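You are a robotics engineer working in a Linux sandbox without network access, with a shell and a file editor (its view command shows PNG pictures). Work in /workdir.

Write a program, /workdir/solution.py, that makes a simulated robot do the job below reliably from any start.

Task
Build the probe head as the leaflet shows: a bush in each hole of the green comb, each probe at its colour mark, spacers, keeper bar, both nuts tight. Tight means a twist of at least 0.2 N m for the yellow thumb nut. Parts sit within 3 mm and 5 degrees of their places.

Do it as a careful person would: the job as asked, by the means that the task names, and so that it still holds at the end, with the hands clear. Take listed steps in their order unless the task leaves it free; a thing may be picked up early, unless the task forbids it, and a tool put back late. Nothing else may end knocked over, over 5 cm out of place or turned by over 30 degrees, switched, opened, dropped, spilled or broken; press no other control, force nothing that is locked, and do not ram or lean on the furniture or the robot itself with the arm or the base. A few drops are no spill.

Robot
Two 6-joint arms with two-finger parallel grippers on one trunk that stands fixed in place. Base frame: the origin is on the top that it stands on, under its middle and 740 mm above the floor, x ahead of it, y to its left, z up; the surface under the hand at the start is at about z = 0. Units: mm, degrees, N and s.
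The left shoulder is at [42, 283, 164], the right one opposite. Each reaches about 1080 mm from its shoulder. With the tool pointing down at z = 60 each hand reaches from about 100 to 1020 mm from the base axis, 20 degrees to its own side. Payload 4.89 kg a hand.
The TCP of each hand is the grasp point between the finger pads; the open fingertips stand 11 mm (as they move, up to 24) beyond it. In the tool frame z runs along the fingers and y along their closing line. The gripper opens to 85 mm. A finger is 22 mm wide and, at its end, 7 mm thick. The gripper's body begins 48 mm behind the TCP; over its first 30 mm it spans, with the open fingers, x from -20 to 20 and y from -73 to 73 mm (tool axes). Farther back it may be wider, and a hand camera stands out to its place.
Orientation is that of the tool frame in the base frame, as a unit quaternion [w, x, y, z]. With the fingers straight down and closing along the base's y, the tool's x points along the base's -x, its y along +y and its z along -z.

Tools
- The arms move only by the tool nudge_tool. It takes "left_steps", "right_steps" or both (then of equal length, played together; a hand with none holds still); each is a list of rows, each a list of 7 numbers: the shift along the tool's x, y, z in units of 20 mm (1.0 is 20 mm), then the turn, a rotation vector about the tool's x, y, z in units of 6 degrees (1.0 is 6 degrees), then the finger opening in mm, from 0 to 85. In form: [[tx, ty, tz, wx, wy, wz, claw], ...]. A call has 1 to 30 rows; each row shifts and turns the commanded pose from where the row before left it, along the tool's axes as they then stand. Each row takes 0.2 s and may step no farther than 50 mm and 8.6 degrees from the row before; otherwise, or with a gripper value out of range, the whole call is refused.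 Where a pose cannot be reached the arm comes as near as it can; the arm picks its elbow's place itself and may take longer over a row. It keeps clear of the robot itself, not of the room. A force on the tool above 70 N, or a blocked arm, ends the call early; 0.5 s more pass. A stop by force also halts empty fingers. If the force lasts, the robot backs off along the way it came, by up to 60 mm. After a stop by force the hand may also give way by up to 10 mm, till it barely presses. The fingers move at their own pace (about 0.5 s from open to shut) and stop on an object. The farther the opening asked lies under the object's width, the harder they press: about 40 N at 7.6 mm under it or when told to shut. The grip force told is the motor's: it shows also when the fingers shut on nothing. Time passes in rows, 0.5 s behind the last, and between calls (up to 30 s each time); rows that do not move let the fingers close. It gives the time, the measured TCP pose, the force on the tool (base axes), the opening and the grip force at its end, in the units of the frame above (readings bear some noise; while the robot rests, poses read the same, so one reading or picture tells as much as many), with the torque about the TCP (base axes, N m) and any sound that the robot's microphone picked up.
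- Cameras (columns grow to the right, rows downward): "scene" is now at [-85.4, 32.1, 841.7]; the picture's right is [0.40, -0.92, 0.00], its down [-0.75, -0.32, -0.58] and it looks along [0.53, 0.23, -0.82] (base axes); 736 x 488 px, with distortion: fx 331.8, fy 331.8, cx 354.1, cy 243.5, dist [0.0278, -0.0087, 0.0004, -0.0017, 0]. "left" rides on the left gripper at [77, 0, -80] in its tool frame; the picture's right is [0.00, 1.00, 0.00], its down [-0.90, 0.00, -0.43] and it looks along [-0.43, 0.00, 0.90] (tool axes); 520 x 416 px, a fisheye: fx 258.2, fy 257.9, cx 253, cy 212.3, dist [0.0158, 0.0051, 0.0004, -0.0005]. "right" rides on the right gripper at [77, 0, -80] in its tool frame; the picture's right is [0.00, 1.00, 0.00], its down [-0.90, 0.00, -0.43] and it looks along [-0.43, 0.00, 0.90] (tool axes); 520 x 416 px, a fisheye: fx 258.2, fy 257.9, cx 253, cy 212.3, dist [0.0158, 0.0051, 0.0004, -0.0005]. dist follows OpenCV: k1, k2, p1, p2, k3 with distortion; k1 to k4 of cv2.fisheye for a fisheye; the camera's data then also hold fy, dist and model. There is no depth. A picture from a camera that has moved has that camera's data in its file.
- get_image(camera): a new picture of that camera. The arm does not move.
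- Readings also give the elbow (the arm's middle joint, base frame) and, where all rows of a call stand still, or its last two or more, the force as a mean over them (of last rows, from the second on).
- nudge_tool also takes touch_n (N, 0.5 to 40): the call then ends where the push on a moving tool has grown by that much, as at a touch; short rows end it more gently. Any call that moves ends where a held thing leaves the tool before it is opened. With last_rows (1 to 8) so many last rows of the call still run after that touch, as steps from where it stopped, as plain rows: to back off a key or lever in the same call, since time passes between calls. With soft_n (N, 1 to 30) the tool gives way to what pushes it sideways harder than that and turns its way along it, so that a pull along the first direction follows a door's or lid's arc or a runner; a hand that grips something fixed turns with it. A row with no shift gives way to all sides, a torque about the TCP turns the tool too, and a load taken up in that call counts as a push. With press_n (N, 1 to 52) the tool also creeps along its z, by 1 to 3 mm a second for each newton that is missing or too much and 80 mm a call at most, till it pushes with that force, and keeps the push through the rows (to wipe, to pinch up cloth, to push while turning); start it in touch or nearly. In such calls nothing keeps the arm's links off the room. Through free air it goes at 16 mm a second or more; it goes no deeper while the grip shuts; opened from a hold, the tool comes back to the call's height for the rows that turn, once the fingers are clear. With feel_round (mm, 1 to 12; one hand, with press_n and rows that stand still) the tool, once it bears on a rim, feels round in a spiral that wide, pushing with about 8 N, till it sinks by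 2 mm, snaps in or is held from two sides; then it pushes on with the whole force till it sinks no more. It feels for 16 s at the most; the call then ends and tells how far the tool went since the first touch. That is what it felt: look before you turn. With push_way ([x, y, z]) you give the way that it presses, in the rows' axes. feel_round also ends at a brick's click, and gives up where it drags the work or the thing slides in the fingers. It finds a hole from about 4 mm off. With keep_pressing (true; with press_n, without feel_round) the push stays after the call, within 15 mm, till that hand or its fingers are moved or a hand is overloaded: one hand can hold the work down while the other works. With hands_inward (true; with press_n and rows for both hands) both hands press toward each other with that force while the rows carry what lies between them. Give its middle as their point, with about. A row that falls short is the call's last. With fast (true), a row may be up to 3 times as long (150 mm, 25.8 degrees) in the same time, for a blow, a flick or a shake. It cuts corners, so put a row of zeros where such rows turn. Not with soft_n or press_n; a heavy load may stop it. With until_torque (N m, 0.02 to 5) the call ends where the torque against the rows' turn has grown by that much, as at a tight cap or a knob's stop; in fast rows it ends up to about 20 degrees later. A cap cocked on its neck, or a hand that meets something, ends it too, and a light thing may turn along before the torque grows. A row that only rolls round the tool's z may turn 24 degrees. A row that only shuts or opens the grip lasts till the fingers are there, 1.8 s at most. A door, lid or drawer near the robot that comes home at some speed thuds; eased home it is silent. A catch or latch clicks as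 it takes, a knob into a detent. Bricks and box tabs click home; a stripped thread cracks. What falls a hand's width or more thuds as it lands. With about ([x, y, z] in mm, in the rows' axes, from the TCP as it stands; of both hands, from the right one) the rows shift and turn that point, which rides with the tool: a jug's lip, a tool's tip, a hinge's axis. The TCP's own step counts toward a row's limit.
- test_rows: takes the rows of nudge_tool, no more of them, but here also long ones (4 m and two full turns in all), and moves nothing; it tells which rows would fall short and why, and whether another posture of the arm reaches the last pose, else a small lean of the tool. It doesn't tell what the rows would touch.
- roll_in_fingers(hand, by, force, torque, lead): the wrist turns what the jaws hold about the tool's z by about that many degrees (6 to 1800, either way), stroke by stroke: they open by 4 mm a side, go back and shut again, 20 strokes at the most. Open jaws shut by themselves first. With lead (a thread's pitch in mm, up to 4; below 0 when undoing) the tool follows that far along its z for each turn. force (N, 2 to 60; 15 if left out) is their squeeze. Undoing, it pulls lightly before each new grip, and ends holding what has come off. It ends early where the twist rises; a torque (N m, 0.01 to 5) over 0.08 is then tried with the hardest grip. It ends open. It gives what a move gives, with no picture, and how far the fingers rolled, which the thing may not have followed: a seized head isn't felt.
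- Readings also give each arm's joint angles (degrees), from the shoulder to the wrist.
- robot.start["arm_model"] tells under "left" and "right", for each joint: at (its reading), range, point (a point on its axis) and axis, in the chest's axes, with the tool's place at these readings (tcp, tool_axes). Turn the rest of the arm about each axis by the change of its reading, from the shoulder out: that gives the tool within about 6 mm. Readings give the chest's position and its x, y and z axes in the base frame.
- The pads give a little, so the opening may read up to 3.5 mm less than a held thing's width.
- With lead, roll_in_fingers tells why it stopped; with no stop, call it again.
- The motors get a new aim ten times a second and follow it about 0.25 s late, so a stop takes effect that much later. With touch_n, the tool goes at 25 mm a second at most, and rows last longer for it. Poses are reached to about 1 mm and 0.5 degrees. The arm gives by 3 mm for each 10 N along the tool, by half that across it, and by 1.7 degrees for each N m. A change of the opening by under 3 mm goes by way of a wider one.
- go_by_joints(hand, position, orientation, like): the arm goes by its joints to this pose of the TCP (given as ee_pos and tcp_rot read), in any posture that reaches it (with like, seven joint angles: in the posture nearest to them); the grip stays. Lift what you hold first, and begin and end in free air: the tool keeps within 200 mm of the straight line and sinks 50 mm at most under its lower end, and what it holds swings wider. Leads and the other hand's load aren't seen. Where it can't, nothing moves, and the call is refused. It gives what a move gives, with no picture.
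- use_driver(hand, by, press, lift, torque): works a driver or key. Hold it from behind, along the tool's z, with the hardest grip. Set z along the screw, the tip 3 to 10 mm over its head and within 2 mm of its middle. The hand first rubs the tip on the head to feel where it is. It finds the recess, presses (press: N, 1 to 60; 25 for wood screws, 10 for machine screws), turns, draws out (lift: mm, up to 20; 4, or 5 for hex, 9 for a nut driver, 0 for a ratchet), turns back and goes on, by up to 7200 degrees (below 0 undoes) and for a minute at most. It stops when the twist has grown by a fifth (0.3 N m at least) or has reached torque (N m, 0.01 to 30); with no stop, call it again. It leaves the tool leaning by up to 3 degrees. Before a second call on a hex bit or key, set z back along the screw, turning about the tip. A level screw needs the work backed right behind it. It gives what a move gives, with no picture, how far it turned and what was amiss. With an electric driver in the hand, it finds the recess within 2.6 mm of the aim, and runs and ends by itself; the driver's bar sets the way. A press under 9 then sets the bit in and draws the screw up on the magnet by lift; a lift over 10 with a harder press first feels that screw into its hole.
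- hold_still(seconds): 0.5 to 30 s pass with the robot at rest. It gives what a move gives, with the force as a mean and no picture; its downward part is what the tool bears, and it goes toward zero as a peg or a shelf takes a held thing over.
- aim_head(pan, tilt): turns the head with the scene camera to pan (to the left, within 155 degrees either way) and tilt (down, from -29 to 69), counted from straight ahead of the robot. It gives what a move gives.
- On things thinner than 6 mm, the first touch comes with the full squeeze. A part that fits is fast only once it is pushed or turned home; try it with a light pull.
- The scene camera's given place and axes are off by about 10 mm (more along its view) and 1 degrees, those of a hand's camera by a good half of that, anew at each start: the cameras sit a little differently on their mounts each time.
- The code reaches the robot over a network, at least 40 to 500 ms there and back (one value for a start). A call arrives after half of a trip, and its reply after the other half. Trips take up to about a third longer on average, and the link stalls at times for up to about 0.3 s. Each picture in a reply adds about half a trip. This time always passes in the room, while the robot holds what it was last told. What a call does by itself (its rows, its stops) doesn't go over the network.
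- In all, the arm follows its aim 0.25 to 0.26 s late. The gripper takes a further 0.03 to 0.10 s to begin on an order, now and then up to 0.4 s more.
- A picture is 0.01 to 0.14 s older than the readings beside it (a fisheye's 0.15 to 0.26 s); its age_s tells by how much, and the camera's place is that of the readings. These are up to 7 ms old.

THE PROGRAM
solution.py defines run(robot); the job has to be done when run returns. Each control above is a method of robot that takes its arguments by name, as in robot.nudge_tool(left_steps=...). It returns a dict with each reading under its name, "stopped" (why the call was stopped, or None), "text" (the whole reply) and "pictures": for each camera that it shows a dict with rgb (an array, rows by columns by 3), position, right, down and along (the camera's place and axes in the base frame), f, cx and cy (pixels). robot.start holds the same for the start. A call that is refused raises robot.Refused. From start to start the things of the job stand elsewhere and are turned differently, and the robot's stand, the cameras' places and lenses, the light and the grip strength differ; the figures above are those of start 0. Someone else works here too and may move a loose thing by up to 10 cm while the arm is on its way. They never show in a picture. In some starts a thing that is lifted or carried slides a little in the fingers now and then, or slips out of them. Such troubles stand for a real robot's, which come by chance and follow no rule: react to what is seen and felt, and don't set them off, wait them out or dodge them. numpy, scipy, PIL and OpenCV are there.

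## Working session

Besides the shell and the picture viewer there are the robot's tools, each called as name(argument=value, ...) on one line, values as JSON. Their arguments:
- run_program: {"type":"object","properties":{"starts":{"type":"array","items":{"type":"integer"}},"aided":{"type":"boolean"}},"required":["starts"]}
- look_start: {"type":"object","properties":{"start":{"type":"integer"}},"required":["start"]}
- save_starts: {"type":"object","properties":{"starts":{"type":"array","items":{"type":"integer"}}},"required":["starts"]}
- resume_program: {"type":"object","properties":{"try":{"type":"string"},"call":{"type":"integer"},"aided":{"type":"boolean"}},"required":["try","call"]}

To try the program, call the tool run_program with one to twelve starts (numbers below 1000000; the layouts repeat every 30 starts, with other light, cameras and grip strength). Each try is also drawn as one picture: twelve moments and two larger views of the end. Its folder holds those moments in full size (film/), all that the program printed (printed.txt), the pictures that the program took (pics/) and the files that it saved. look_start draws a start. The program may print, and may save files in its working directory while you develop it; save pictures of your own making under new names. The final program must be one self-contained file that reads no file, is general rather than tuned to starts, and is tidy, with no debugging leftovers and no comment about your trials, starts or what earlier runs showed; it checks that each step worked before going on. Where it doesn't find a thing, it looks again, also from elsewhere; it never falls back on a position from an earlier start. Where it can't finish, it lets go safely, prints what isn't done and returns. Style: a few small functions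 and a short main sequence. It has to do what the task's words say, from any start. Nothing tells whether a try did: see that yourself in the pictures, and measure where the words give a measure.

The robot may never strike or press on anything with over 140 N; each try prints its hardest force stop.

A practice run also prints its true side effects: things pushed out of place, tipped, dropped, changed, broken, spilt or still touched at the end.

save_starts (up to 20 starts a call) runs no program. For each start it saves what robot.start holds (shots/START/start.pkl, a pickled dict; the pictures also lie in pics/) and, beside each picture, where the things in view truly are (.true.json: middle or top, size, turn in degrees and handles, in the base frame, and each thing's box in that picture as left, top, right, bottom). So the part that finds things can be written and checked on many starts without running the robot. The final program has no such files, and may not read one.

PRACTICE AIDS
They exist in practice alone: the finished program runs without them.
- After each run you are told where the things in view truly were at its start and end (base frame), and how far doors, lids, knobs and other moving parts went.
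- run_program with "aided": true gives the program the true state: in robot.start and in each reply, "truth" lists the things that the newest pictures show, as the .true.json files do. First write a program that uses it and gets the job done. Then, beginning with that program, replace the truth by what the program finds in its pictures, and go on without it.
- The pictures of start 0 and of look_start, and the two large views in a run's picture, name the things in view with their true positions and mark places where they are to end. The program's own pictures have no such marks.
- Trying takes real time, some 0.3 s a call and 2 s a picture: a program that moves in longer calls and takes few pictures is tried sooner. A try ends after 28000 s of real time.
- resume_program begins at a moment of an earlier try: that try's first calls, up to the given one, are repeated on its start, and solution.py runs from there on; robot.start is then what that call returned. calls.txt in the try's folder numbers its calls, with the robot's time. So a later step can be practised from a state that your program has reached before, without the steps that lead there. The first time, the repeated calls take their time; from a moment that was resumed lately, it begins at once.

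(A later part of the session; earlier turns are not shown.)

View /workdir/runs/002_start0/film.png

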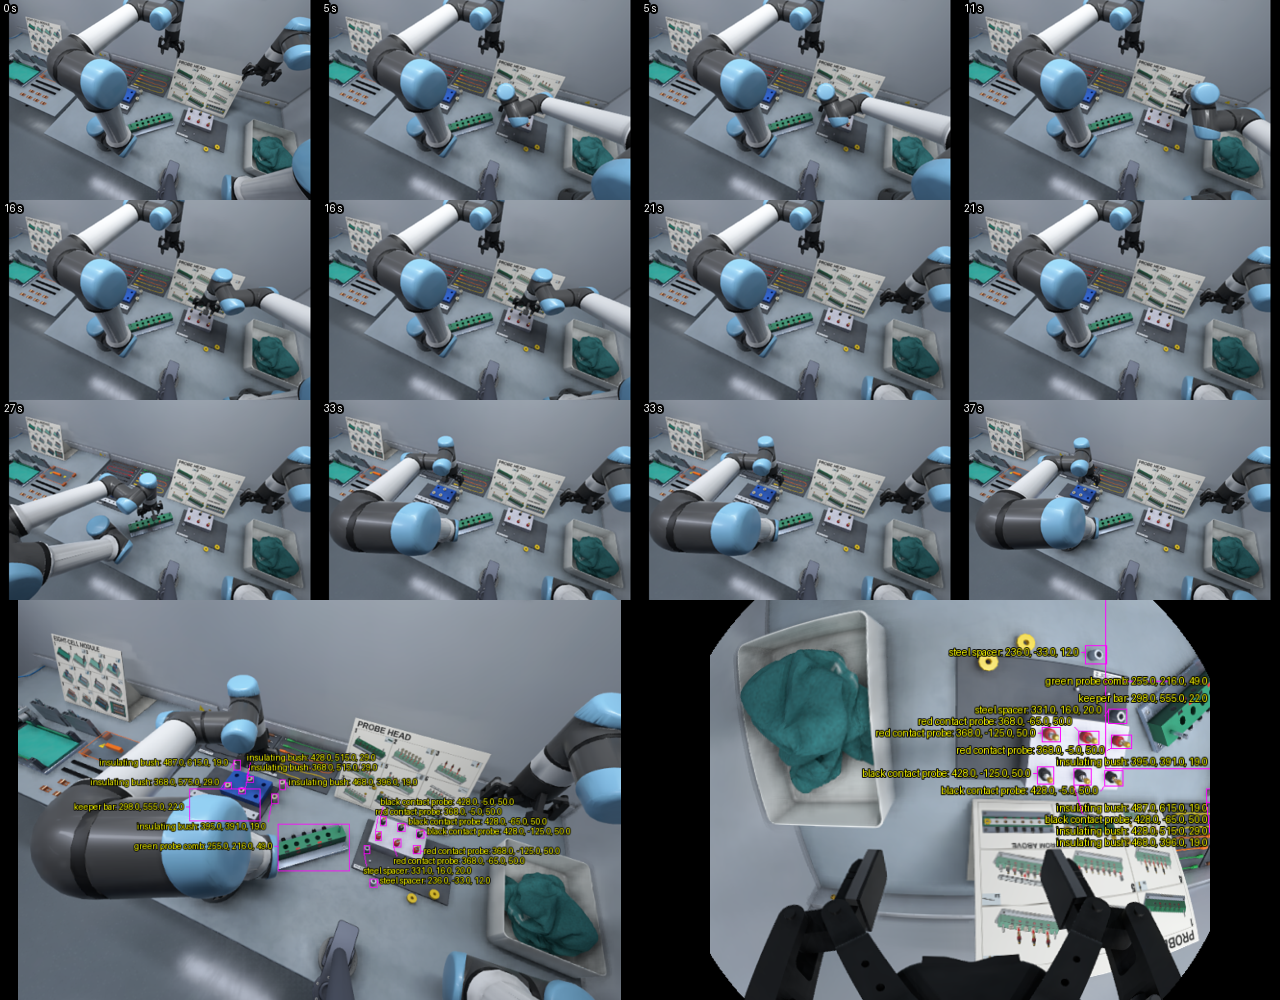

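```bash
cd /workdir; cat > dev/mont.py <<'E'
import cv2,sys,numpy as np
# usage: mont.py out scale cols rot files...
out,sc,cols,rot=sys.argv[1],float(sys.argv[2]),int(sys.argv[3]),int(sys.argv[4])
ims=[]
for f in sys.argv[5:]:
    im=cv2.imread(f)
    if rot: im=im[::-1,::-1].copy()
    im=cv2.resize(im,None,fx=sc,fy=sc,interpolation=cv2.INTER_CUBIC if sc>1 else cv2.INTER_AREA)
    cv2.putText(im,f.split('/')[-1][:-4],(5,15),0,0.5,(0,255,255),1)
    ims.append(im)
h=max(i.shape[0] for i in ims);w=max(i.shape[1] for i in ims)
ims=[cv2.copyMakeBorder(i,0,h-i.shape[0],0,w-i.shape[1],0) for i in ims]
while len(ims)%cols: ims.append(np.zeros_like(ims[0]))
cv2.imwrite(out,np.vstack([np.hstack(ims[i:i+cols]) for i in range(0,len(ims),cols)]))
E
P=runs/002_start0/pics; python3 dev/mont.py /tmp/a.png 1.6 2 1 $P/004_right.png $P/007_right.png $P/009_right.png $P/011_right.png $P/013_right.png $P/016_right.png;  python3 dev/mont.py /tmp/b.png 1.6 2 1 $P/019_right.png $P/022_right.png $P/030_left.png $P/033_left.png $P/035_left.png $P/038_left.png
```

```text
(no output)
```

View /tmp/a.png

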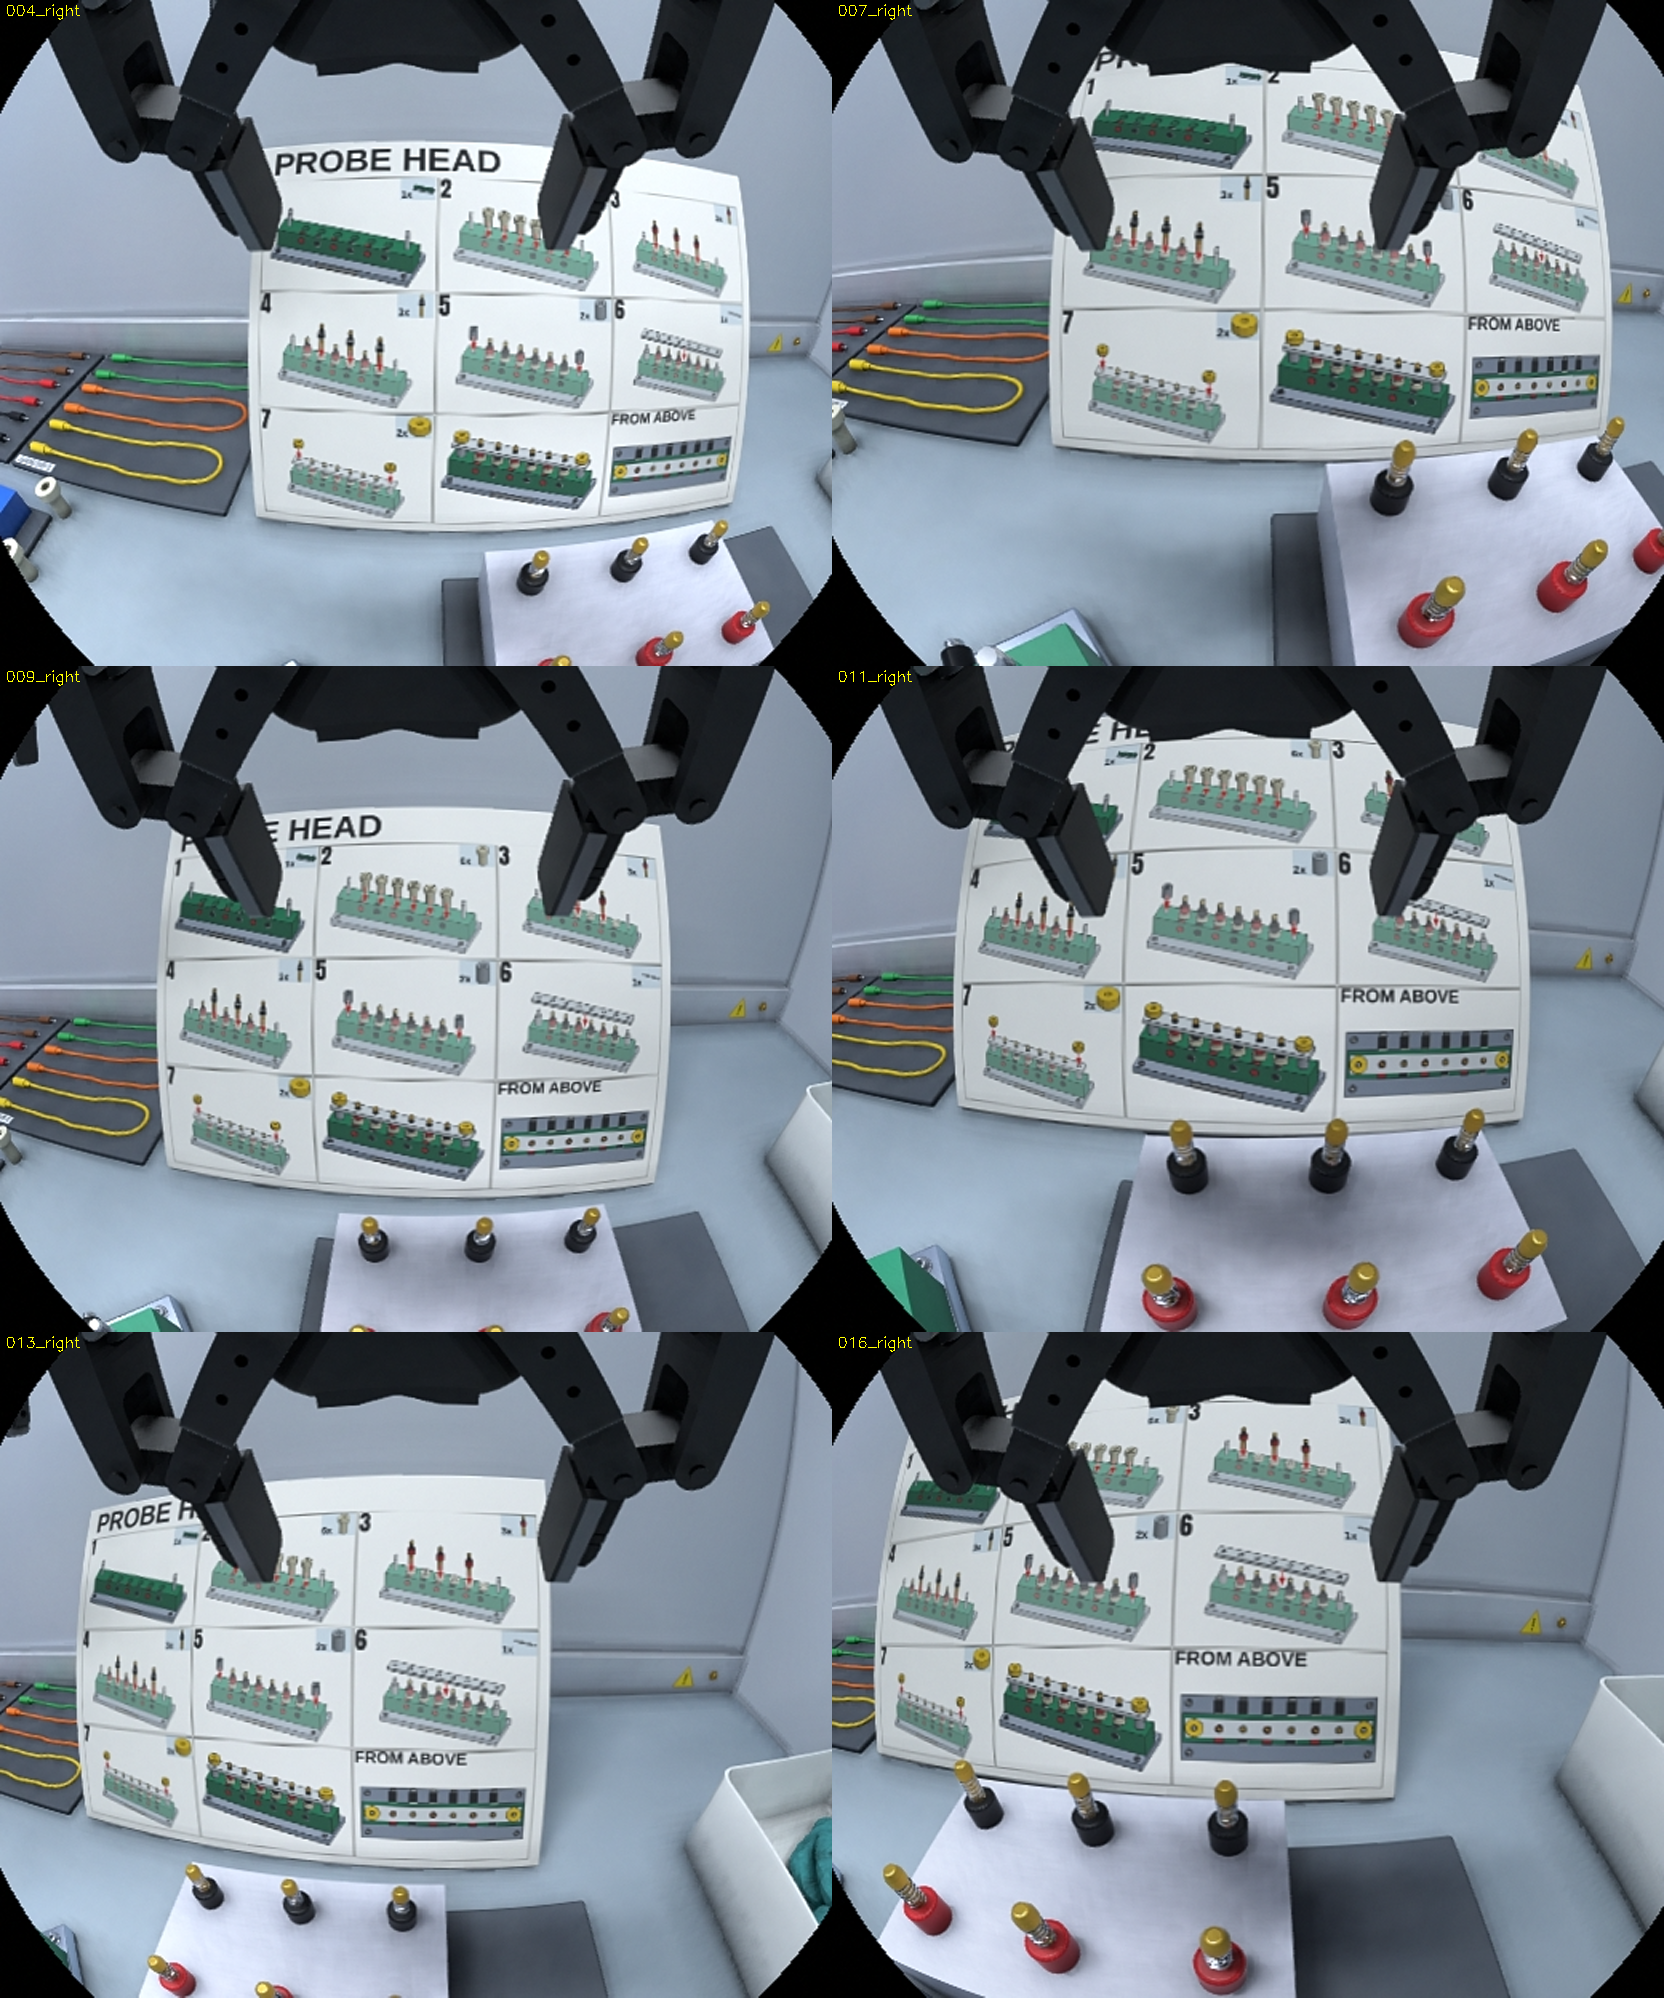

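View /tmp/b.png

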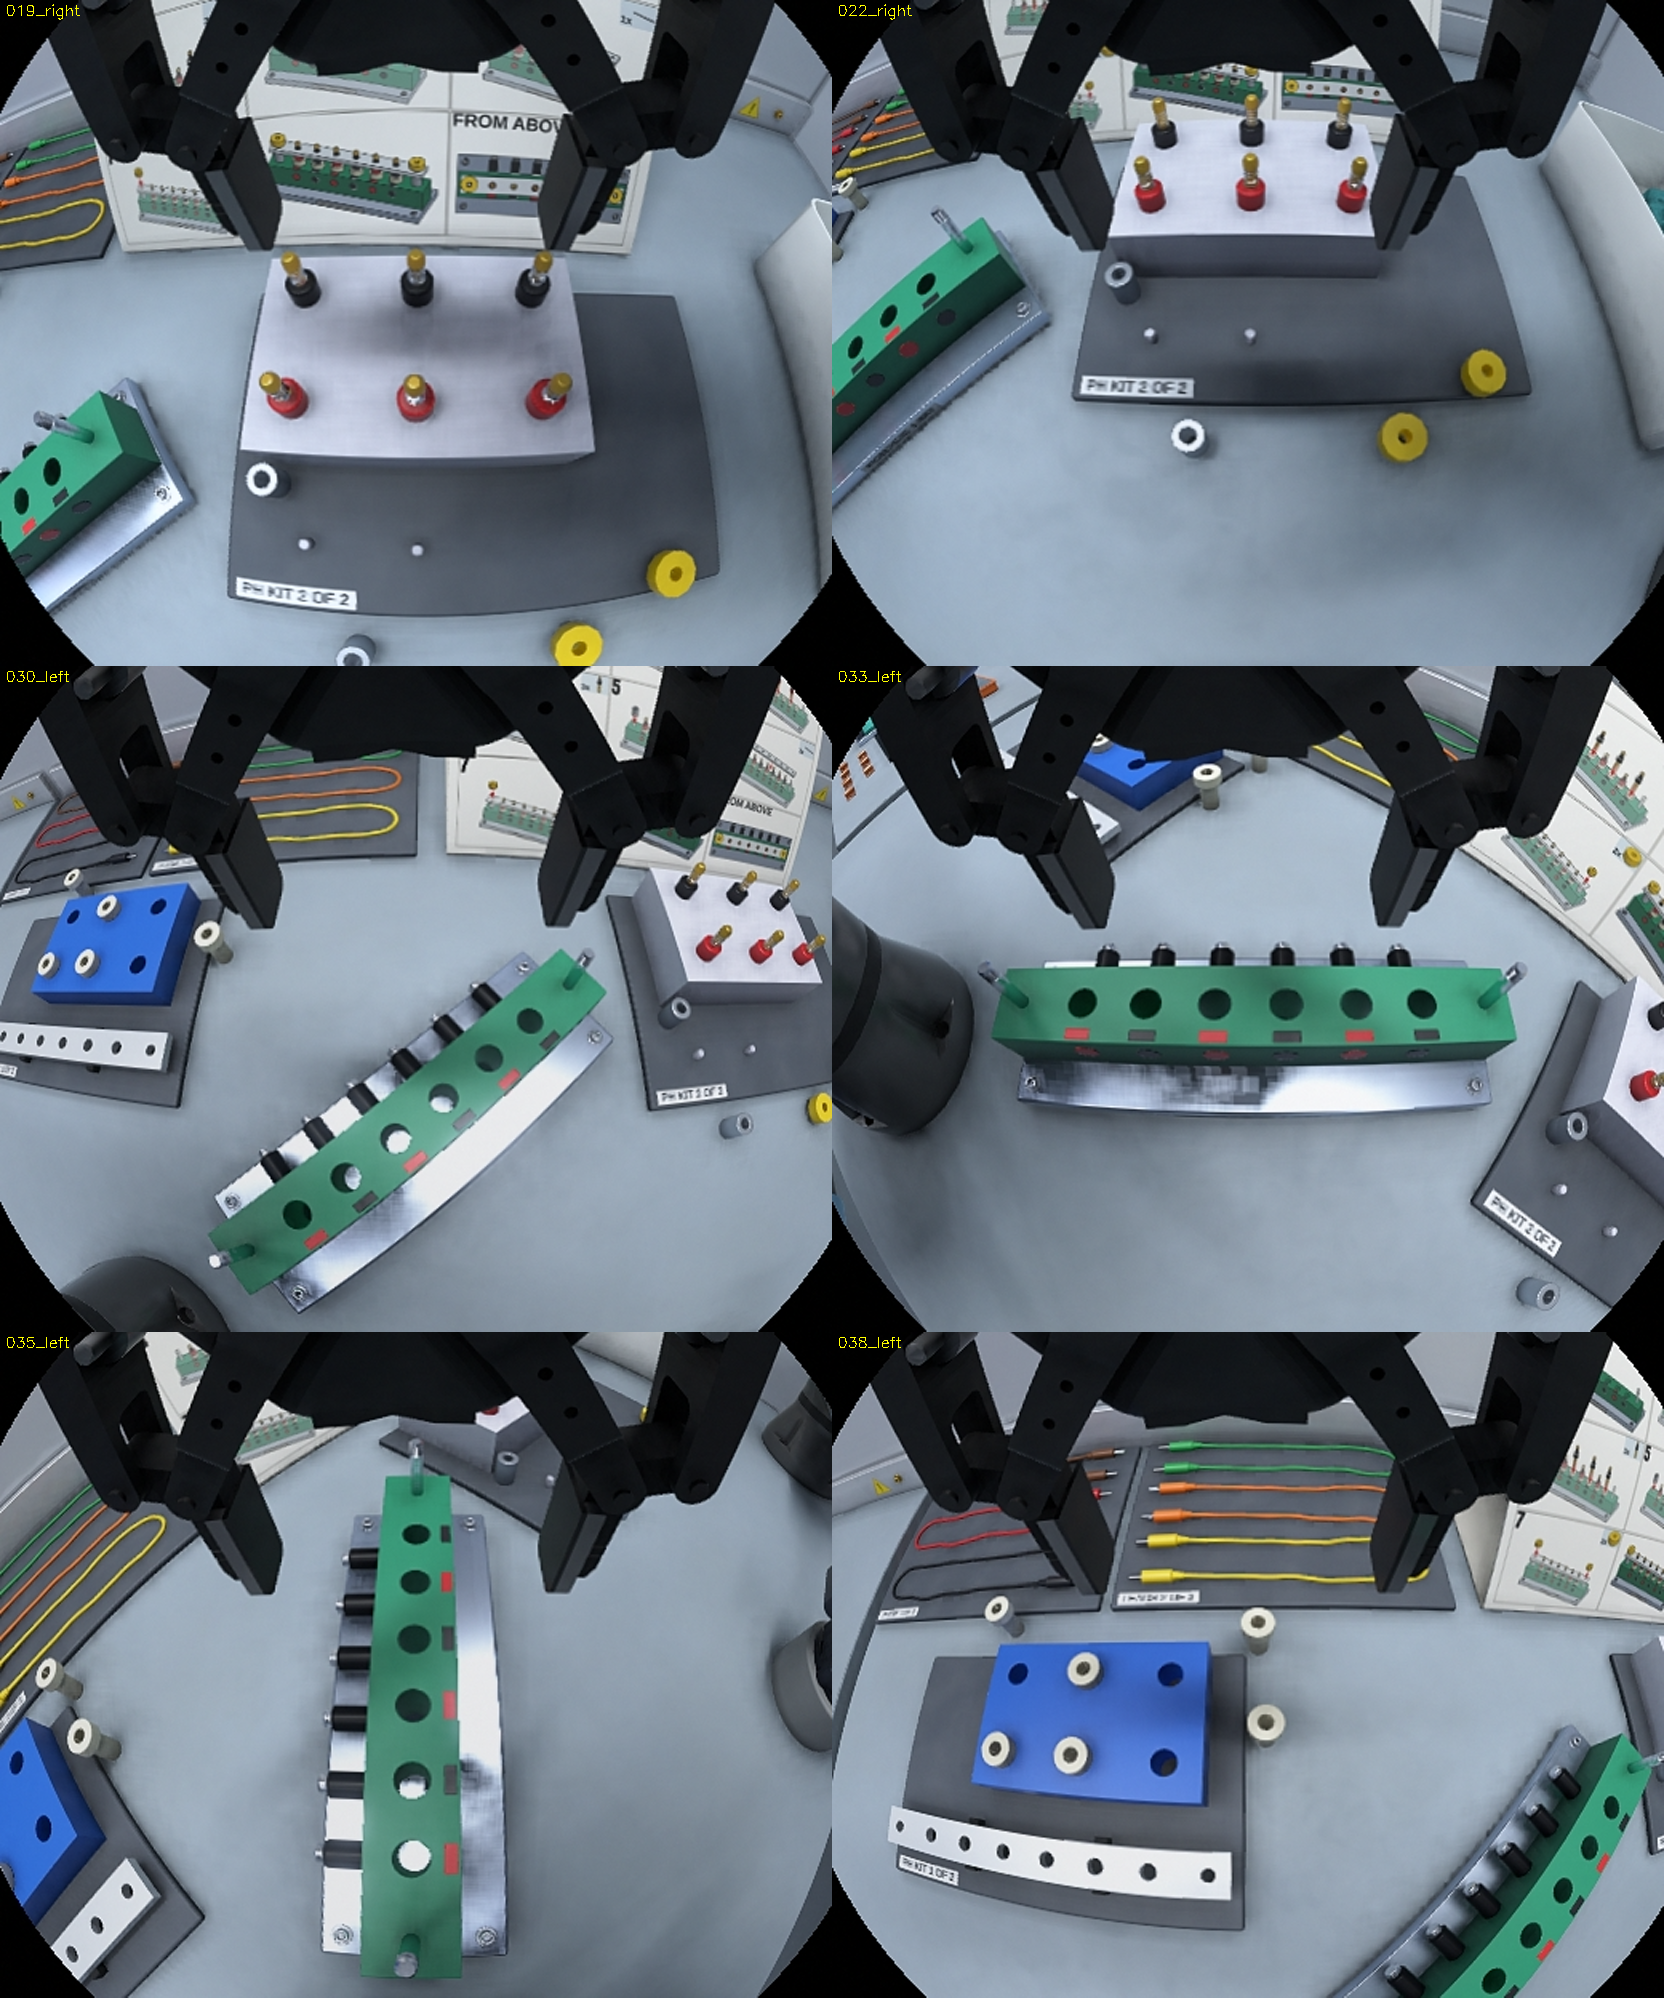

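```bash
cd /workdir && cat > dev/base0.py <<'E'
import numpy as np, cv2, time, pickle
from scipy.spatial.transform import Rotation as Rot
np.set_printoptions(precision=2,suppress=True,linewidth=200)
def quat_R(q): return Rot.from_quat([q[1],q[2],q[3],q[0]]).as_matrix()
def R_quat(R):
    x,y,z,w=Rot.from_matrix(R).as_quat(); return [float(w),float(x),float(y),float(z)]
DOWN=np.diag([-1.,1,-1])
def rz(a): return Rot.from_euler('z',a,degrees=True).as_matrix()
def ry(a): return Rot.from_euler('y',a,degrees=True).as_matrix()
def rx(a): return Rot.from_euler('x',a,degrees=True).as_matrix()
def down(yaw=0,pitch=0,roll=0): return rz(yaw)@ry(-pitch)@rx(roll)@DOWN
LOG=[]
class Arm:
    def __init__(s,robot,name):
        s.r=robot; s.n=name; s.read(robot.start); s.claw=min(85,s.width); s.cp=s.p.copy(); s.cR=s.R.copy()
    def read(s,rep):
        s.rep=rep
        s.p=np.array(rep[s.n+'_ee_pos'],float); s.R=quat_R(rep[s.n+'_tcp_rot'])
        s.width=rep[s.n+'_grip_width']; s.F=np.array(rep[s.n+'_force']); s.T=np.array(rep[s.n+'_ft_torque'])
        s.q=rep[s.n+'_joint angles']
        return rep
    def rows(s,p,R,claw,step=45,turn=8):
        p=np.array(p,float)
        rv=Rot.from_matrix(s.cR.T@R).as_rotvec()
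        n=int(max(1,np.ceil(np.linalg.norm(p-s.cp)/step),np.ceil(np.degrees(np.linalg.norm(rv))/turn)))
        out=[];Rc=s.cR
        for i in range(n):
            out.append([*(Rc.T@(p-s.cp)/n/20),*(np.degrees(rv)/n/6),claw])
            Rc=Rc@Rot.from_rotvec(rv/n).as_matrix()
        return [[float(v) for v in r] for r in out]
    def go(s,p=None,R=None,claw=None,step=45,turn=8,wait=0,**kw):
        if claw is not None: s.claw=claw
        p=s.cp if p is None else np.array(p,float); R=s.cR if R is None else R
        rows=s.rows(p,R,s.claw,step,turn)+[[0,0,0,0,0,0,s.claw]]*wait
        for i in range(0,len(rows),30):
            s.read(s.r.nudge_tool(**{s.n+'_steps':rows[i:i+30]},**kw))
            if s.rep['stopped']: break
        s.cp,s.cR=p.copy(),R
        if s.rep['stopped']: s.cp,s.cR=s.p.copy(),s.R.copy()
        s.say('go',p,R)
        return s.rep
    def say(s,what,p=None,R=None):
        p=s.cp if p is None else p; R=s.cR if R is None else R
        print('%.1f'%s.rep['time'],s.n[0],what,p,'err',s.p-p,'rot',np.degrees(Rot.from_matrix(s.R@R.T).as_rotvec()),'F',s.F,'T',s.T,'w',s.width,s.rep[s.n+'_gripper_force'],s.rep['stopped'] or '', extra(s.rep))
    def call(s,name,**kw):
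        s.read(getattr(s.r,name)(**kw)); s.say(name); return s.rep
    def pic(s,tag=''):
        r=s.r.get_image(camera=s.n)
        LOG.append(dict(tag=tag,hand=s.n,p=s.p,R=s.R,width=s.width,q=s.q,pic=r['pictures'][s.n],truth=r.get('truth')))
        return r
def extra(rep):
    known=('time','left_','right_','chest','head pan','left joints','right joints')
    return ' | '.join(l for l in rep['text'].split('\n') if not l.startswith(known) and l!=rep['stopped'])
def dump(): pickle.dump(LOG,open('log.pkl','wb'))
E
cat dev/base0.py > solution.py; cat >> solution.py <<'E'

def run(robot):
    L=Arm(robot,'left'); Rr=Arm(robot,'right')
    L.go([450,330,330],down(0))
    Rr.go([400,-100,250],down(0))
    Rr.go([286,76,200],down(0))
    for i in range(3): Rr.call('hold_still',seconds=0.5)
    for d in (0.2,0.2,0.2,0.2,0.2,0.5,0.5,-0.2,-0.2,-0.2,-0.5,-0.5,-1,2,-2):
        Rr.go(Rr.cp+[d,0,0])
    for d in (0.2,0.2,0.2,0.5,0.5,-0.2,-0.2,-0.2,-0.5,-0.5,-1,2,-2):
        Rr.go(Rr.cp+[0,d,0])
    for d in (-10,-10,10,10,-40,40):
        Rr.go(Rr.cp+[0,0,d])
    c=np.array([286,76,60.])
    for yaw,pitch,roll,h in ((0,0,0,130),(45,0,0,130),(90,0,0,130),(90,0,0,70),(90,25,0,100),(130,0,0,130),(90,-25,0,100),(45,0,20,100),(0,0,-20,100),(-45,0,0,130),(-88,0,0,70),(-88,20,0,70),(-88,-25,0,70)):
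        R=down(yaw,pitch,roll)
        Rr.go(c-R@np.array([-10,0,h]),R,wait=2); Rr.pic('comb')
    Rr.go([286,0,200],down(0))
    for p,yaw,pitch in (([368,-165,130],0,0),([330,-165,115],0,20),([368,-165,130],60,0),([263,-145,70],0,0),([263,-145,70],60,0),([168,-165,60],0,0),([168,-165,60],60,0),([200,-200,150],0,0)):
        Rr.go(p,down(yaw,pitch),wait=2); Rr.pic('parts')
    Rr.go([400,-250,250],down(0))
    for p,yaw,pitch in (([368,440,130],0,0),([368,440,90],50,0),([368,440,90],-50,0),([310,455,90],0,0),([310,455,70],0,0),([298,455,90],-90,0),([400,296,80],0,0),([400,296,70],-40,20),([400,296,70],40,20)):
        L.go(p,down(yaw,pitch),wait=2); L.pic('parts')
    dump()
E
```

```text
(no output)
```

run_program(starts=[7], aided=true)

```text
start 7: the program ran to its end; ended at 128 s after 102 calls; force stops 0; side effects: none; picture: runs/003_start7/film.png
truly, at the start (base frame, mm): green probe comb middle [286.0, 76.0, 49.0], turned -2.0 degrees; insulating bush middle [368.0, 475.0, 29.0], turned -90.0 degrees; red contact probe middle [368.0, -105.0, 50.0], turned -90.0 degrees; insulating bush middle [368.0, 415.0, 29.0], turned -90.0 degrees; black contact probe middle [428.0, -105.0, 50.0], turned -90.0 degrees; insulating bush middle [400.0, 296.0, 19.0], turned -141.0 degrees; red contact probe middle [368.0, -165.0, 50.0], turned -90.0 degrees; insulating bush middle [428.0, 475.0, 29.0], turned -90.0 degrees; black contact probe middle [428.0, -165.0, 50.0], turned -90.0 degrees; insulating bush middle [484.0, 400.0, 19.0], turned 50.0 degrees; red contact probe middle [368.0, -225.0, 50.0], turned -90.0 degrees; insulating bush middle [490.0, 325.0, 19.0], turned 46.0 degrees; black contact probe middle [428.0, -225.0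, 50.0], turned -90.0 degrees; keeper bar middle [298.0, 455.0, 22.0], turned -90.0 degrees; steel spacer middle [263.0, -145.0, 20.0], turned 180.0 degrees; steel spacer middle [168.0, -165.0, 12.0], turned -78.0 degrees
truly, at the end (base frame, mm): green probe comb middle [286.0, 76.0, 49.0], turned -2.0 degrees; insulating bush middle [368.0, 475.0, 29.0], turned -90.0 degrees; red contact probe middle [368.0, -105.0, 50.0], turned -90.0 degrees; insulating bush middle [368.0, 415.0, 29.0], turned -90.0 degrees; black contact probe middle [428.0, -105.0, 50.0], turned -90.0 degrees; insulating bush middle [400.0, 296.0, 19.0], turned -141.0 degrees; red contact probe middle [368.0, -165.0, 50.0], turned -90.0 degrees; black contact probe middle [428.0, -165.0, 50.0], turned -90.0 degrees; insulating bush middle [484.0, 400.0, 19.0], turned 50.0 degrees; red contact probe middle [368.0, -225.0, 50.0], turned -90.0 degrees; insulating bush middle [490.0, 325.0, 19.0], turned 46.0 degrees; black contact probe middle [428.0, -225.0, 50.0], turned -90.0 degrees; keeper bar middle [298.0, 455.0, 22.0], turned -90.0 degrees; steel spacer middle [263.0, -145.0, 20.0], turned 180.0 degrees; steel spacer middle [168.0, -165.0, 12.0], turned -78.0 degrees; yellow thumb nut middle [150.0, -248.0, 8.0], turned 56.0 degrees
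1.18  0.61 -0.47] rot [-0.07 -0.18 -0.05] F [-1.1 -0.4 -0.2] T [ 0.   -0.02  0.01] w 85.4 0.1  
75.6 r go [286.   0. 200.] err [ 0.3 -0.2  0.4] rot [0.34 0.23 0.11] F [0.2 1.1 0.8] T [-0.03  0.01  0.  ] w 85.4 0.0  
77.7 r go [ 368. -165.  130.] err [ 0.  -0.4 -1. ] rot [ 0.   -0.11  0.  ] F [ 0.2 -0.8  0. ] T [-0.04  0.02  0.02] w 85.4 0.1  
79.7 r go [ 330. -165.  115.] err [-0.2  0.4 -0.6] rot [ 0.02 -0.15 -0.11] F [ 0.3 -0.3 -0.1] T [ 0.   -0.02  0.  ] w 85.4 0.1  
82.7 r go [ 368. -165.  130.] err [0.4 1.1 0. ] rot [ 0.27 -0.24  0.  ] F [-0.1  0.2  0.5] T [-0.05 -0.03 -0.04] w 85.4 0.1  
85.7 r go [ 263. -145.   70.] err [ 0.4  0.2 -0.5] rot [ 0.   -0.34  0.11] F [-0.4  0.3 -0.5] T [-0.03  0.03  0.02] w 85.4 0.3  
88.7 r go [ 263. -145.   70.] err [ 0.5  0.3 -0.8] rot [ 0.31 -0.08  0.  ] F [ 0.4 -0.1 -0.2] T [-0.02 -0.01  0.03] w 85.4 0.1  
91.7 r go [ 168. -165.   60.] err [ 0.4  0.2 -0.4] rot [ 0.23 -0.11  0.11] F [ 1.1 -0.1  0.3] T [-0.04  0.    0.01] w 85.4 0.0  
94.7 r go [ 168. -165.   60.] err [ 0.7  0.3 -0.6] rot [ 0.24  0.27 -0.1 ] F [0.  0.3 0.6] T [ 0.04 -0.02 -0.01] w 85.4 0.1  
97.7 r go [ 200. -200.  150.] err [ 0.4 -0.1 -0.6] rot [ 0.23 -0.34  0.23] F [ 0.4  0.  -1.1] T [ 0.01  0.   -0.01] w 85.4 0.0  
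100.1 r go [ 400. -250.  250.] err [ 0.9 -0.4 -1.2] rot [ 0.23 -0.23  0.34] F [-0.5  0.2  0.1] T [0.04 0.01 0.02] w 85.4 0.0  
102.4 l go [368. 440. 130.] err [-0.3  0.4 -0.5] rot [0. 0. 0.] F [-0.3  0.   0.1] T [-0.01 -0.01  0.01] w 85.2 0.0  
105.2 l go [368. 440.  90.] err [-0.5 -0.4  0.4] rot [-0.15  0.06 -0.2 ] F [0.2 0.1 0.1] T [-0.02  0.01  0.  ] w 85.2 0.0  
109.2 l go [368. 440.  90.] err [-0.4 -0.5  0. ] rot [-0.26 -0.01  0.2 ] F [ 0.1  0.2 -0.7] T [ 0.    0.   -0.03] w 85.2 0.0  
112.0 l go [310. 455.  90.] err [-0.5 -0.1  0.1] rot [ 0.   -0.11  0.  ] F [-0.1  0.2  0.7] T [-0.02 -0.01 -0.06] w 85.2 0.1  
113.5 l go [310. 455.  70.] err [-1.2 -0.4  0.2] rot [ 0.   -0.11 -0.11] F [ 0.8  0.9 -0.2] T [ 0.01  0.   -0.04] w 85.2 0.1  
117.3 l go [298. 455.  90.] err [-1.  -0.8  0.9] rot [-0.08 -0.08  0.16] F [-0.4  0.5  0.1] T [-0.02  0.02  0.  ] w 85.2 0.0  
121.2 l go [400. 296.  80.] err [ 0.1 -0.9  0.6] rot [-0.11 -0.11  0.  ] F [-0.4  0.5  0.1] T [ 0.03 -0.01 -0.02] w 85.2 0.1  
123.8 l go [400. 296.  70.] err [-0.4 -0.1  1.1] rot [ 0.11 -0.29 -0.25] F [-0.6 -0.2 -0.1] T [-0.02  0.01 -0.02] w 85.2 0.0  
127.3 l go [400. 296.  70.] err [-0.8 -0.8  1.2] rot [ 0.02 -0.08 -0.23] F [ 0.   1.2 -0.8] T [ 0.    0.   -0.01] w 85.2 0.0
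```

```bash
cd /workdir; ls runs runs/*7; cat runs/*_start7/printed.txt | cut -c1-170
```

```text
runs:
002_start0
003_start7

runs/003_start7:
calls.txt
film
film.png
log.pkl
pics
printed.txt
solution.py
1.8 l go [450. 330. 330.] err [-0.7 -0.8 -0.1] rot [0.11 0.   0.  ] F [-0.6 -0.5 -0.6] T [-0.01  0.05 -0.02] w 85.2 0.0  
4.7 r go [ 400. -100.  250.] err [0.2 0.6 0.5] rot [-0.11 -0.11  0.  ] F [0.4 0.  0.7] T [-0.04  0.   -0.02] w 85.4 0.1  
6.4 r go [286.  76. 200.] err [ 0.3 -0.2 -1.7] rot [-0.34 -0.11  0.  ] F [-0.3 -0.1  0.1] T [-0.02 -0.02  0.02] w 85.4 0.0  
7.5 r hold_still [286.  76. 200.] err [ 0.7 -0.5 -1.4] rot [0. 0. 0.] F [0.8 0.3 0.3] T [-0.01 -0.01  0.  ] w 85.4 0.1  
8.7 r hold_still [286.  76. 200.] err [ 0.7 -0.5 -1.4] rot [0. 0. 0.] F [ 0.  -0.2 -0.6] T [-0.02  0.    0.03] w 85.4 0.1  
9.9 r hold_still [286.  76. 200.] err [ 0.7 -0.5 -1.4] rot [0. 0. 0.] F [0.1 0.6 0. ] T [0. 0. 0.] w 85.4 0.1  
10.8 r go [286.2  76.  200. ] err [ 0.5 -0.5 -1.4] rot [0. 0. 0.] F [0.3 0.6 0.1] T [ 0.01 -0.02  0.01] w 85.4 0.0  
11.7 r go [286.4  76.  200. ] err [ 0.3 -0.5 -1.4] rot [0. 0. 0.] F [0.5 0.5 0.2] T [ 0.03 -0.02 -0.01] w 85.4 0.1  
12.6 r go [286.6  76.  200. ] err [ 0.1 -0.5 -1.4] rot [0. 0. 0.] F [-1.1  0.1  0. ] T [-0.02  0.03  0.01] w 85.4 0.1  
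13.5 r go [286.8  76.  200. ] err [ 1.2 -0.4 -0.5] rot [0. 0. 0.] F [-0.5 -0.2  0.8] T [ 0.01 -0.02  0.  ] w 85.4 0.1  
14.4 r go [287.  76. 200.] err [ 1.  -0.4 -0.5] rot [0. 0. 0.] F [ 1.3 -0.3 -0.2] T [-0.02 -0.04 -0.01] w 85.4 0.1  
15.3 r go [287.5  76.  200. ] err [ 0.5 -0.4 -0.5] rot [0. 0. 0.] F [ 0.5 -0.7 -0.4] T [ 0.01 -0.01  0.01] w 85.4 0.0  
16.2 r go [288.  76. 200.] err [ 0.8 -0.3 -0.5] rot [0. 0. 0.] F [ 0.4  0.  -0.3] T [ 0.01 -0.01  0.  ] w 85.4 0.1  
17.1 r go [287.8  76.  200. ] err [ 1.  -0.3 -0.4] rot [0. 0. 0.] F [-0.3  0.5 -0.3] T [ 0.03  0.02 -0.01] w 85.4 0.0  
18.1 r go [287.6  76.  200. ] err [ 1.2 -0.3 -0.4] rot [0. 0. 0.] F [ 0.  -0.9 -0.6] T [0.03 0.04 0.01] w 85.4 0.1  
18.9 r go [287.4  76.  200. ] err [ 0.4 -0.6 -0.4] rot [0. 0. 0.] F [ 0.1 -0.4  0.9] T [-0.01 -0.01 -0.03] w 85.4 0.2  
19.9 r go [286.9  76.  200. ] err [ 0.9 -0.6 -0.5] rot [0. 0. 0.] F [ 0.5  0.3 -0.7] T [ 0.01  0.02 -0.02] w 85.4 0.0  
20.8 r go [286.4  76.  200. ] err [ 0.4 -0.6 -0.6] rot [0. 0. 0.] F [-0.6 -0.5 -0.5] T [-0.01 -0.01 -0.02] w 85.4 0.1  
21.7 r go [285.4  76.  200. ] err [ 0.9 -0.1 -0.7] rot [0. 0. 0.] F [ 0.5 -0.3 -0.6] T [-0.02  0.03  0.  ] w 85.4 0.0  
22.6 r go [287.4  76.  200. ] err [ 0.5  0.1 -0.6] rot [0. 0. 0.] F [-1.1 -0.4  0.3] T [-0.01  0.   -0.03] w 85.4 0.1  
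23.5 r go [285.4  76.  200. ] err [ 0.1 -0.3 -0.6] rot [ 0.   -0.11  0.  ] F [ 0.  -0.3 -0.1] T [ 0.02 -0.03  0.02] w 85.4 0.1  
24.4 r go [285.4  76.2 200. ] err [ 0.1 -0.4 -0.7] rot [0. 0. 0.] F [ 1.  -0.2 -0.2] T [ 0.02 -0.02  0.02] w 85.4 0.0  
25.3 r go [285.4  76.4 200. ] err [ 0.1 -0.7 -0.6] rot [0. 0. 0.] F [0.5 0.5 0.4] T [ 0.02 -0.02  0.01] w 85.4 0.1  
26.2 r go [285.4  76.6 200. ] err [ 0.1 -0.9 -0.7] rot [0. 0. 0.] F [-1.   0.  -0.2] T [-0.02 -0.01  0.03] w 85.4 0.0  
27.1 r go [285.4  77.1 200. ] err [ 0.4 -0.2 -0.7] rot [0. 0. 0.] F [-0.5 -0.1  0. ] T [ 0.02 -0.02  0.  ] w 85.4 0.1  
28.0 r go [285.4  77.6 200. ] err [ 0.2 -0.1 -0.7] rot [0. 0. 0.] F [-0.6  0.5 -0.5] T [ 0.01 -0.01  0.02] w 85.4 0.0  
28.9 r go [285.4  77.4 200. ] err [ 0.3  0.  -0.6] rot [0. 0. 0.] F [-0.1 -0.5 -0.4] T [ 0.03  0.   -0.04] w 85.4 0.0  
29.8 r go [285.4  77.2 200. ] err [ 0.3  0.2 -0.6] rot [0. 0. 0.] F [-1.   0.7  0.4] T [-0.02  0.02  0.01] w 85.4 0.1  
30.7 r go [285.4  77.  200. ] err [ 0.3  0.4 -0.6] rot [0. 0. 0.] F [-0.6  0.3  0. ] T [ 0.03  0.03 -0.02] w 85.4 0.1  
31.6 r go [285.4  76.5 200. ] err [ 0.3 -0.1 -0.5] rot [0. 0. 0.] F [-0.1 -0.7  0.7] T [ 0.   -0.02 -0.01] w 85.4 0.1  
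32.5 r go [285.4  76.  200. ] err [ 0.3  0.5 -0.6] rot [0. 0. 0.] F [ 0.6  0.8 -1.3] T [-0.05 -0.01 -0.05] w 85.4 0.1  
33.4 r go [285.4  75.  200. ] err [ 0.5  0.3 -0.6] rot [0. 0. 0.] F [0.2 1.7 0.1] T [ 0.01  0.   -0.01] w 85.4 0.0  
34.3 r go [285.4  77.  200. ] err [ 0.5  0.2 -0.6] rot [0. 0. 0.] F [-0.3  0.8  0.3] T [ 0.03 -0.02  0.03] w 85.4 0.1  
35.2 r go [285.4  75.  200. ] err [ 0.6  0.2 -0.5] rot [0. 0. 0.] F [-0.3 -0.2  0.5] T [-0.01 -0.03 -0.02] w 85.4 0.1  
36.1 r go [285.4  75.  190. ] err [ 0.8 -1.  -0.5] rot [0. 0. 0.] F [ 0.4 -0.1 -0.4] T [ 0.01 -0.03  0.01] w 85.4 0.1  
37.0 r go [285.4  75.  180. ] err [ 1.  -0.6  0.1] rot [0. 0. 0.] F [-0.7  0.4 -0.5] T [-0.01  0.    0.  ] w 85.4 0.1  
37.9 r go [285.4  75.  190. ] err [ 0.6  0.1 -0.9] rot [0. 0. 0.] F [ 0.  -0.5 -0.3] T [ 0.03 -0.01 -0.03] w 85.4 0.0  
38.8 r go [285.4  75.  200. ] err [ 0.8 -0.9 -0.3] rot [ 0.   -0.11  0.  ] F [ 0.1 -0.6  0.1] T [-0.02 -0.02  0.01] w 85.4 0.1  
39.7 r go [285.4  75.  160. ] err [ 1.  -0.7 -0.5] rot [-0.11  0.    0.  ] F [ 0.  -0.1 -0.1] T [-0.02  0.   -0.02] w 85.4 0.0  
40.6 r go [285.4  75.  200. ] err [ 0.7 -1.2 -0.9] rot [ 0.11 -0.11  0.  ] F [ 0.3 -0.4 -0.6] T [-0.02  0.    0.  ] w 85.4 0.0  
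41.9 r go [276.  76. 190.] err [ 1.3 -0.5 -0.8] rot [0. 0. 0.] F [0.  0.3 0.2] T [0.04 0.02 0.  ] w 85.4 0.0  
44.5 r go [278.93  68.93 190.  ] err [ 0.87 -0.33 -1.  ] rot [ 0.17  0.19 -0.08] F [ 0.2  0.2 -0.6] T [0.03 0.   0.04] w 85.4 0.0  
47.1 r go [286.  66. 190.] err [ 0.  -0.1 -0.7] rot [ 0.24 -0.08 -0.16] F [0.8 0.9 0.8] T [ 0.   -0.01  0.01] w 85.4 0.0  
48.9 r go [286.  66. 130.] err [ 0.6 -0.4 -0.4] rot [ 0.24 -0.08 -0.32] F [ 0.  -0.9  0.3] T [ 0.   -0.02  0.  ] w 85.4 0.1  
51.1 r go [286.    24.68 146.4 ] err [-0.1  -0.08 -0.3 ] rot [-0.01 -0.14 -0.11] F [-0.4  0.5  0.5] T [ 0.    0.01 -0.02] w 85.4 0.0  
53.7 r go [292.43  68.34 190.  ] err [ 0.57 -0.14 -0.1 ] rot [0.05 0.1  0.05] F [ 0.  -0.6  0. ] T [ 0.01  0.01 -0.01] w 85.4 0.1  
56.3 r go [286.   109.2  154.86] err [ 0.3   0.1  -0.06] rot [ 0.09 -0.06  0.1 ] F [-0.3 -0.4 -0.3] T [-0.01  0.02 -0.01] w 85.4 0.0  
59.3 r go [303.11  44.74 153.97] err [ 0.59  0.06 -0.17] rot [ 0.11 -0.06  0.25] F [-0.8 -0.5  0.3] T [-0.01 -0.02  0.02] w 85.4 0.0  
62.3 r go [276.   110.2  153.97] err [ 0.2   0.5  -0.57] rot [ 0.08 -0.25 -0.07] F [ 0.3  0.2 -0.6] T [-0.01  0.   -0.01] w 85.4 0.1  
65.1 r go [278.93  83.07 190.  ] err [ 0.17  0.13 -0.5 ] rot [ 0.06 -0.15 -0.18] F [-0.9  0.4 -0.1] T [ 0.03  0.   -0.02] w 85.4 0.1  
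67.6 r go [285.65  85.99 130.  ] err [ 0.55  0.31 -0.9 ] rot [0.08 0.08 0.27] F [ 0.2  0.5 -0.8] T [0.02 0.   0.01] w 85.4 0.1  
69.6 r go [284.84 109.32 122.36] err [0.26 0.88 0.14] rot [0.29 0.07 0.21] F [ 0.1  0.2 -0.3] T [0.   0.   0.03] w 85.4 0.0  
72.2 r go [286.72  55.49 127.67] err [ 1.18  0.61 -0.47] rot [-0.07 -0.18 -0.05] F [-1.1 -0.4 -0.2] T [ 0.   -0.02  0.01] w 85.4 0.1  
75.6 r go [286.   0. 200.] err [ 0.3 -0.2  0.4] rot [0.34 0.23 0.11] F [0.2 1.1 0.8] T [-0.03  0.01  0.  ] w 85.4 0.0  
77.7 r go [ 368. -165.  130.] err [ 0.  -0.4 -1. ] rot [ 0.   -0.11  0.  ] F [ 0.2 -0.8  0. ] T [-0.04  0.02  0.02] w 85.4 0.1  
79.7 r go [ 330. -165.  115.] err [-0.2  0.4 -0.6] rot [ 0.02 -0.15 -0.11] F [ 0.3 -0.3 -0.1] T [ 0.   -0.02  0.  ] w 85.4 0.1  
82.7 r go [ 368. -165.  130.] err [0.4 1.1 0. ] rot [ 0.27 -0.24  0.  ] F [-0.1  0.2  0.5] T [-0.05 -0.03 -0.04] w 85.4 0.1  
85.7 r go [ 263. -145.   70.] err [ 0.4  0.2 -0.5] rot [ 0.   -0.34  0.11] F [-0.4  0.3 -0.5] T [-0.03  0.03  0.02] w 85.4 0.3  
88.7 r go [ 263. -145.   70.] err [ 0.5  0.3 -0.8] rot [ 0.31 -0.08  0.  ] F [ 0.4 -0.1 -0.2] T [-0.02 -0.01  0.03] w 85.4 0.1  
91.7 r go [ 168. -165.   60.] err [ 0.4  0.2 -0.4] rot [ 0.23 -0.11  0.11] F [ 1.1 -0.1  0.3] T [-0.04  0.    0.01] w 85.4 0.0  
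94.7 r go [ 168. -165.   60.] err [ 0.7  0.3 -0.6] rot [ 0.24  0.27 -0.1 ] F [0.  0.3 0.6] T [ 0.04 -0.02 -0.01] w 85.4 0.1  
97.7 r go [ 200. -200.  150.] err [ 0.4 -0.1 -0.6] rot [ 0.23 -0.34  0.23] F [ 0.4  0.  -1.1] T [ 0.01  0.   -0.01] w 85.4 0.0  
100.1 r go [ 400. -250.  250.] err [ 0.9 -0.4 -1.2] rot [ 0.23 -0.23  0.34] F [-0.5  0.2  0.1] T [0.04 0.01 0.02] w 85.4 0.0  
102.4 l go [368. 440. 130.] err [-0.3  0.4 -0.5] rot [0. 0. 0.] F [-0.3  0.   0.1] T [-0.01 -0.01  0.01] w 85.2 0.0  
105.2 l go [368. 440.  90.] err [-0.5 -0.4  0.4] rot [-0.15  0.06 -0.2 ] F [0.2 0.1 0.1] T [-0.02  0.01  0.  ] w 85.2 0.0  
109.2 l go [368. 440.  90.] err [-0.4 -0.5  0. ] rot [-0.26 -0.01  0.2 ] F [ 0.1  0.2 -0.7] T [ 0.    0.   -0.03] w 85.2 0.0  
112.0 l go [310. 455.  90.] err [-0.5 -0.1  0.1] rot [ 0.   -0.11  0.  ] F [-0.1  0.2  0.7] T [-0.02 -0.01 -0.06] w 85.2 0.1  
113.5 l go [310. 455.  70.] err [-1.2 -0.4  0.2] rot [ 0.   -0.11 -0.11] F [ 0.8  0.9 -0.2] T [ 0.01  0.   -0.04] w 85.2 0.1  
117.3 l go [298. 455.  90.] err [-1.  -0.8  0.9] rot [-0.08 -0.08  0.16] F [-0.4  0.5  0.1] T [-0.02  0.02  0.  ] w 85.2 0.0  
121.2 l go [400. 296.  80.] err [ 0.1 -0.9  0.6] rot [-0.11 -0.11  0.  ] F [-0.4  0.5  0.1] T [ 0.03 -0.01 -0.02] w 85.2 0.1  
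123.8 l go [400. 296.  70.] err [-0.4 -0.1  1.1] rot [ 0.11 -0.29 -0.25] F [-0.6 -0.2 -0.1] T [-0.02  0.01 -0.02] w 85.2 0.0  
127.3 l go [400. 296.  70.] err [-0.8 -0.8  1.2] rot [ 0.02 -0.08 -0.23] F [ 0.   1.2 -0.8] T [ 0.    0.   -0.01] w 85.2 0.0  
```

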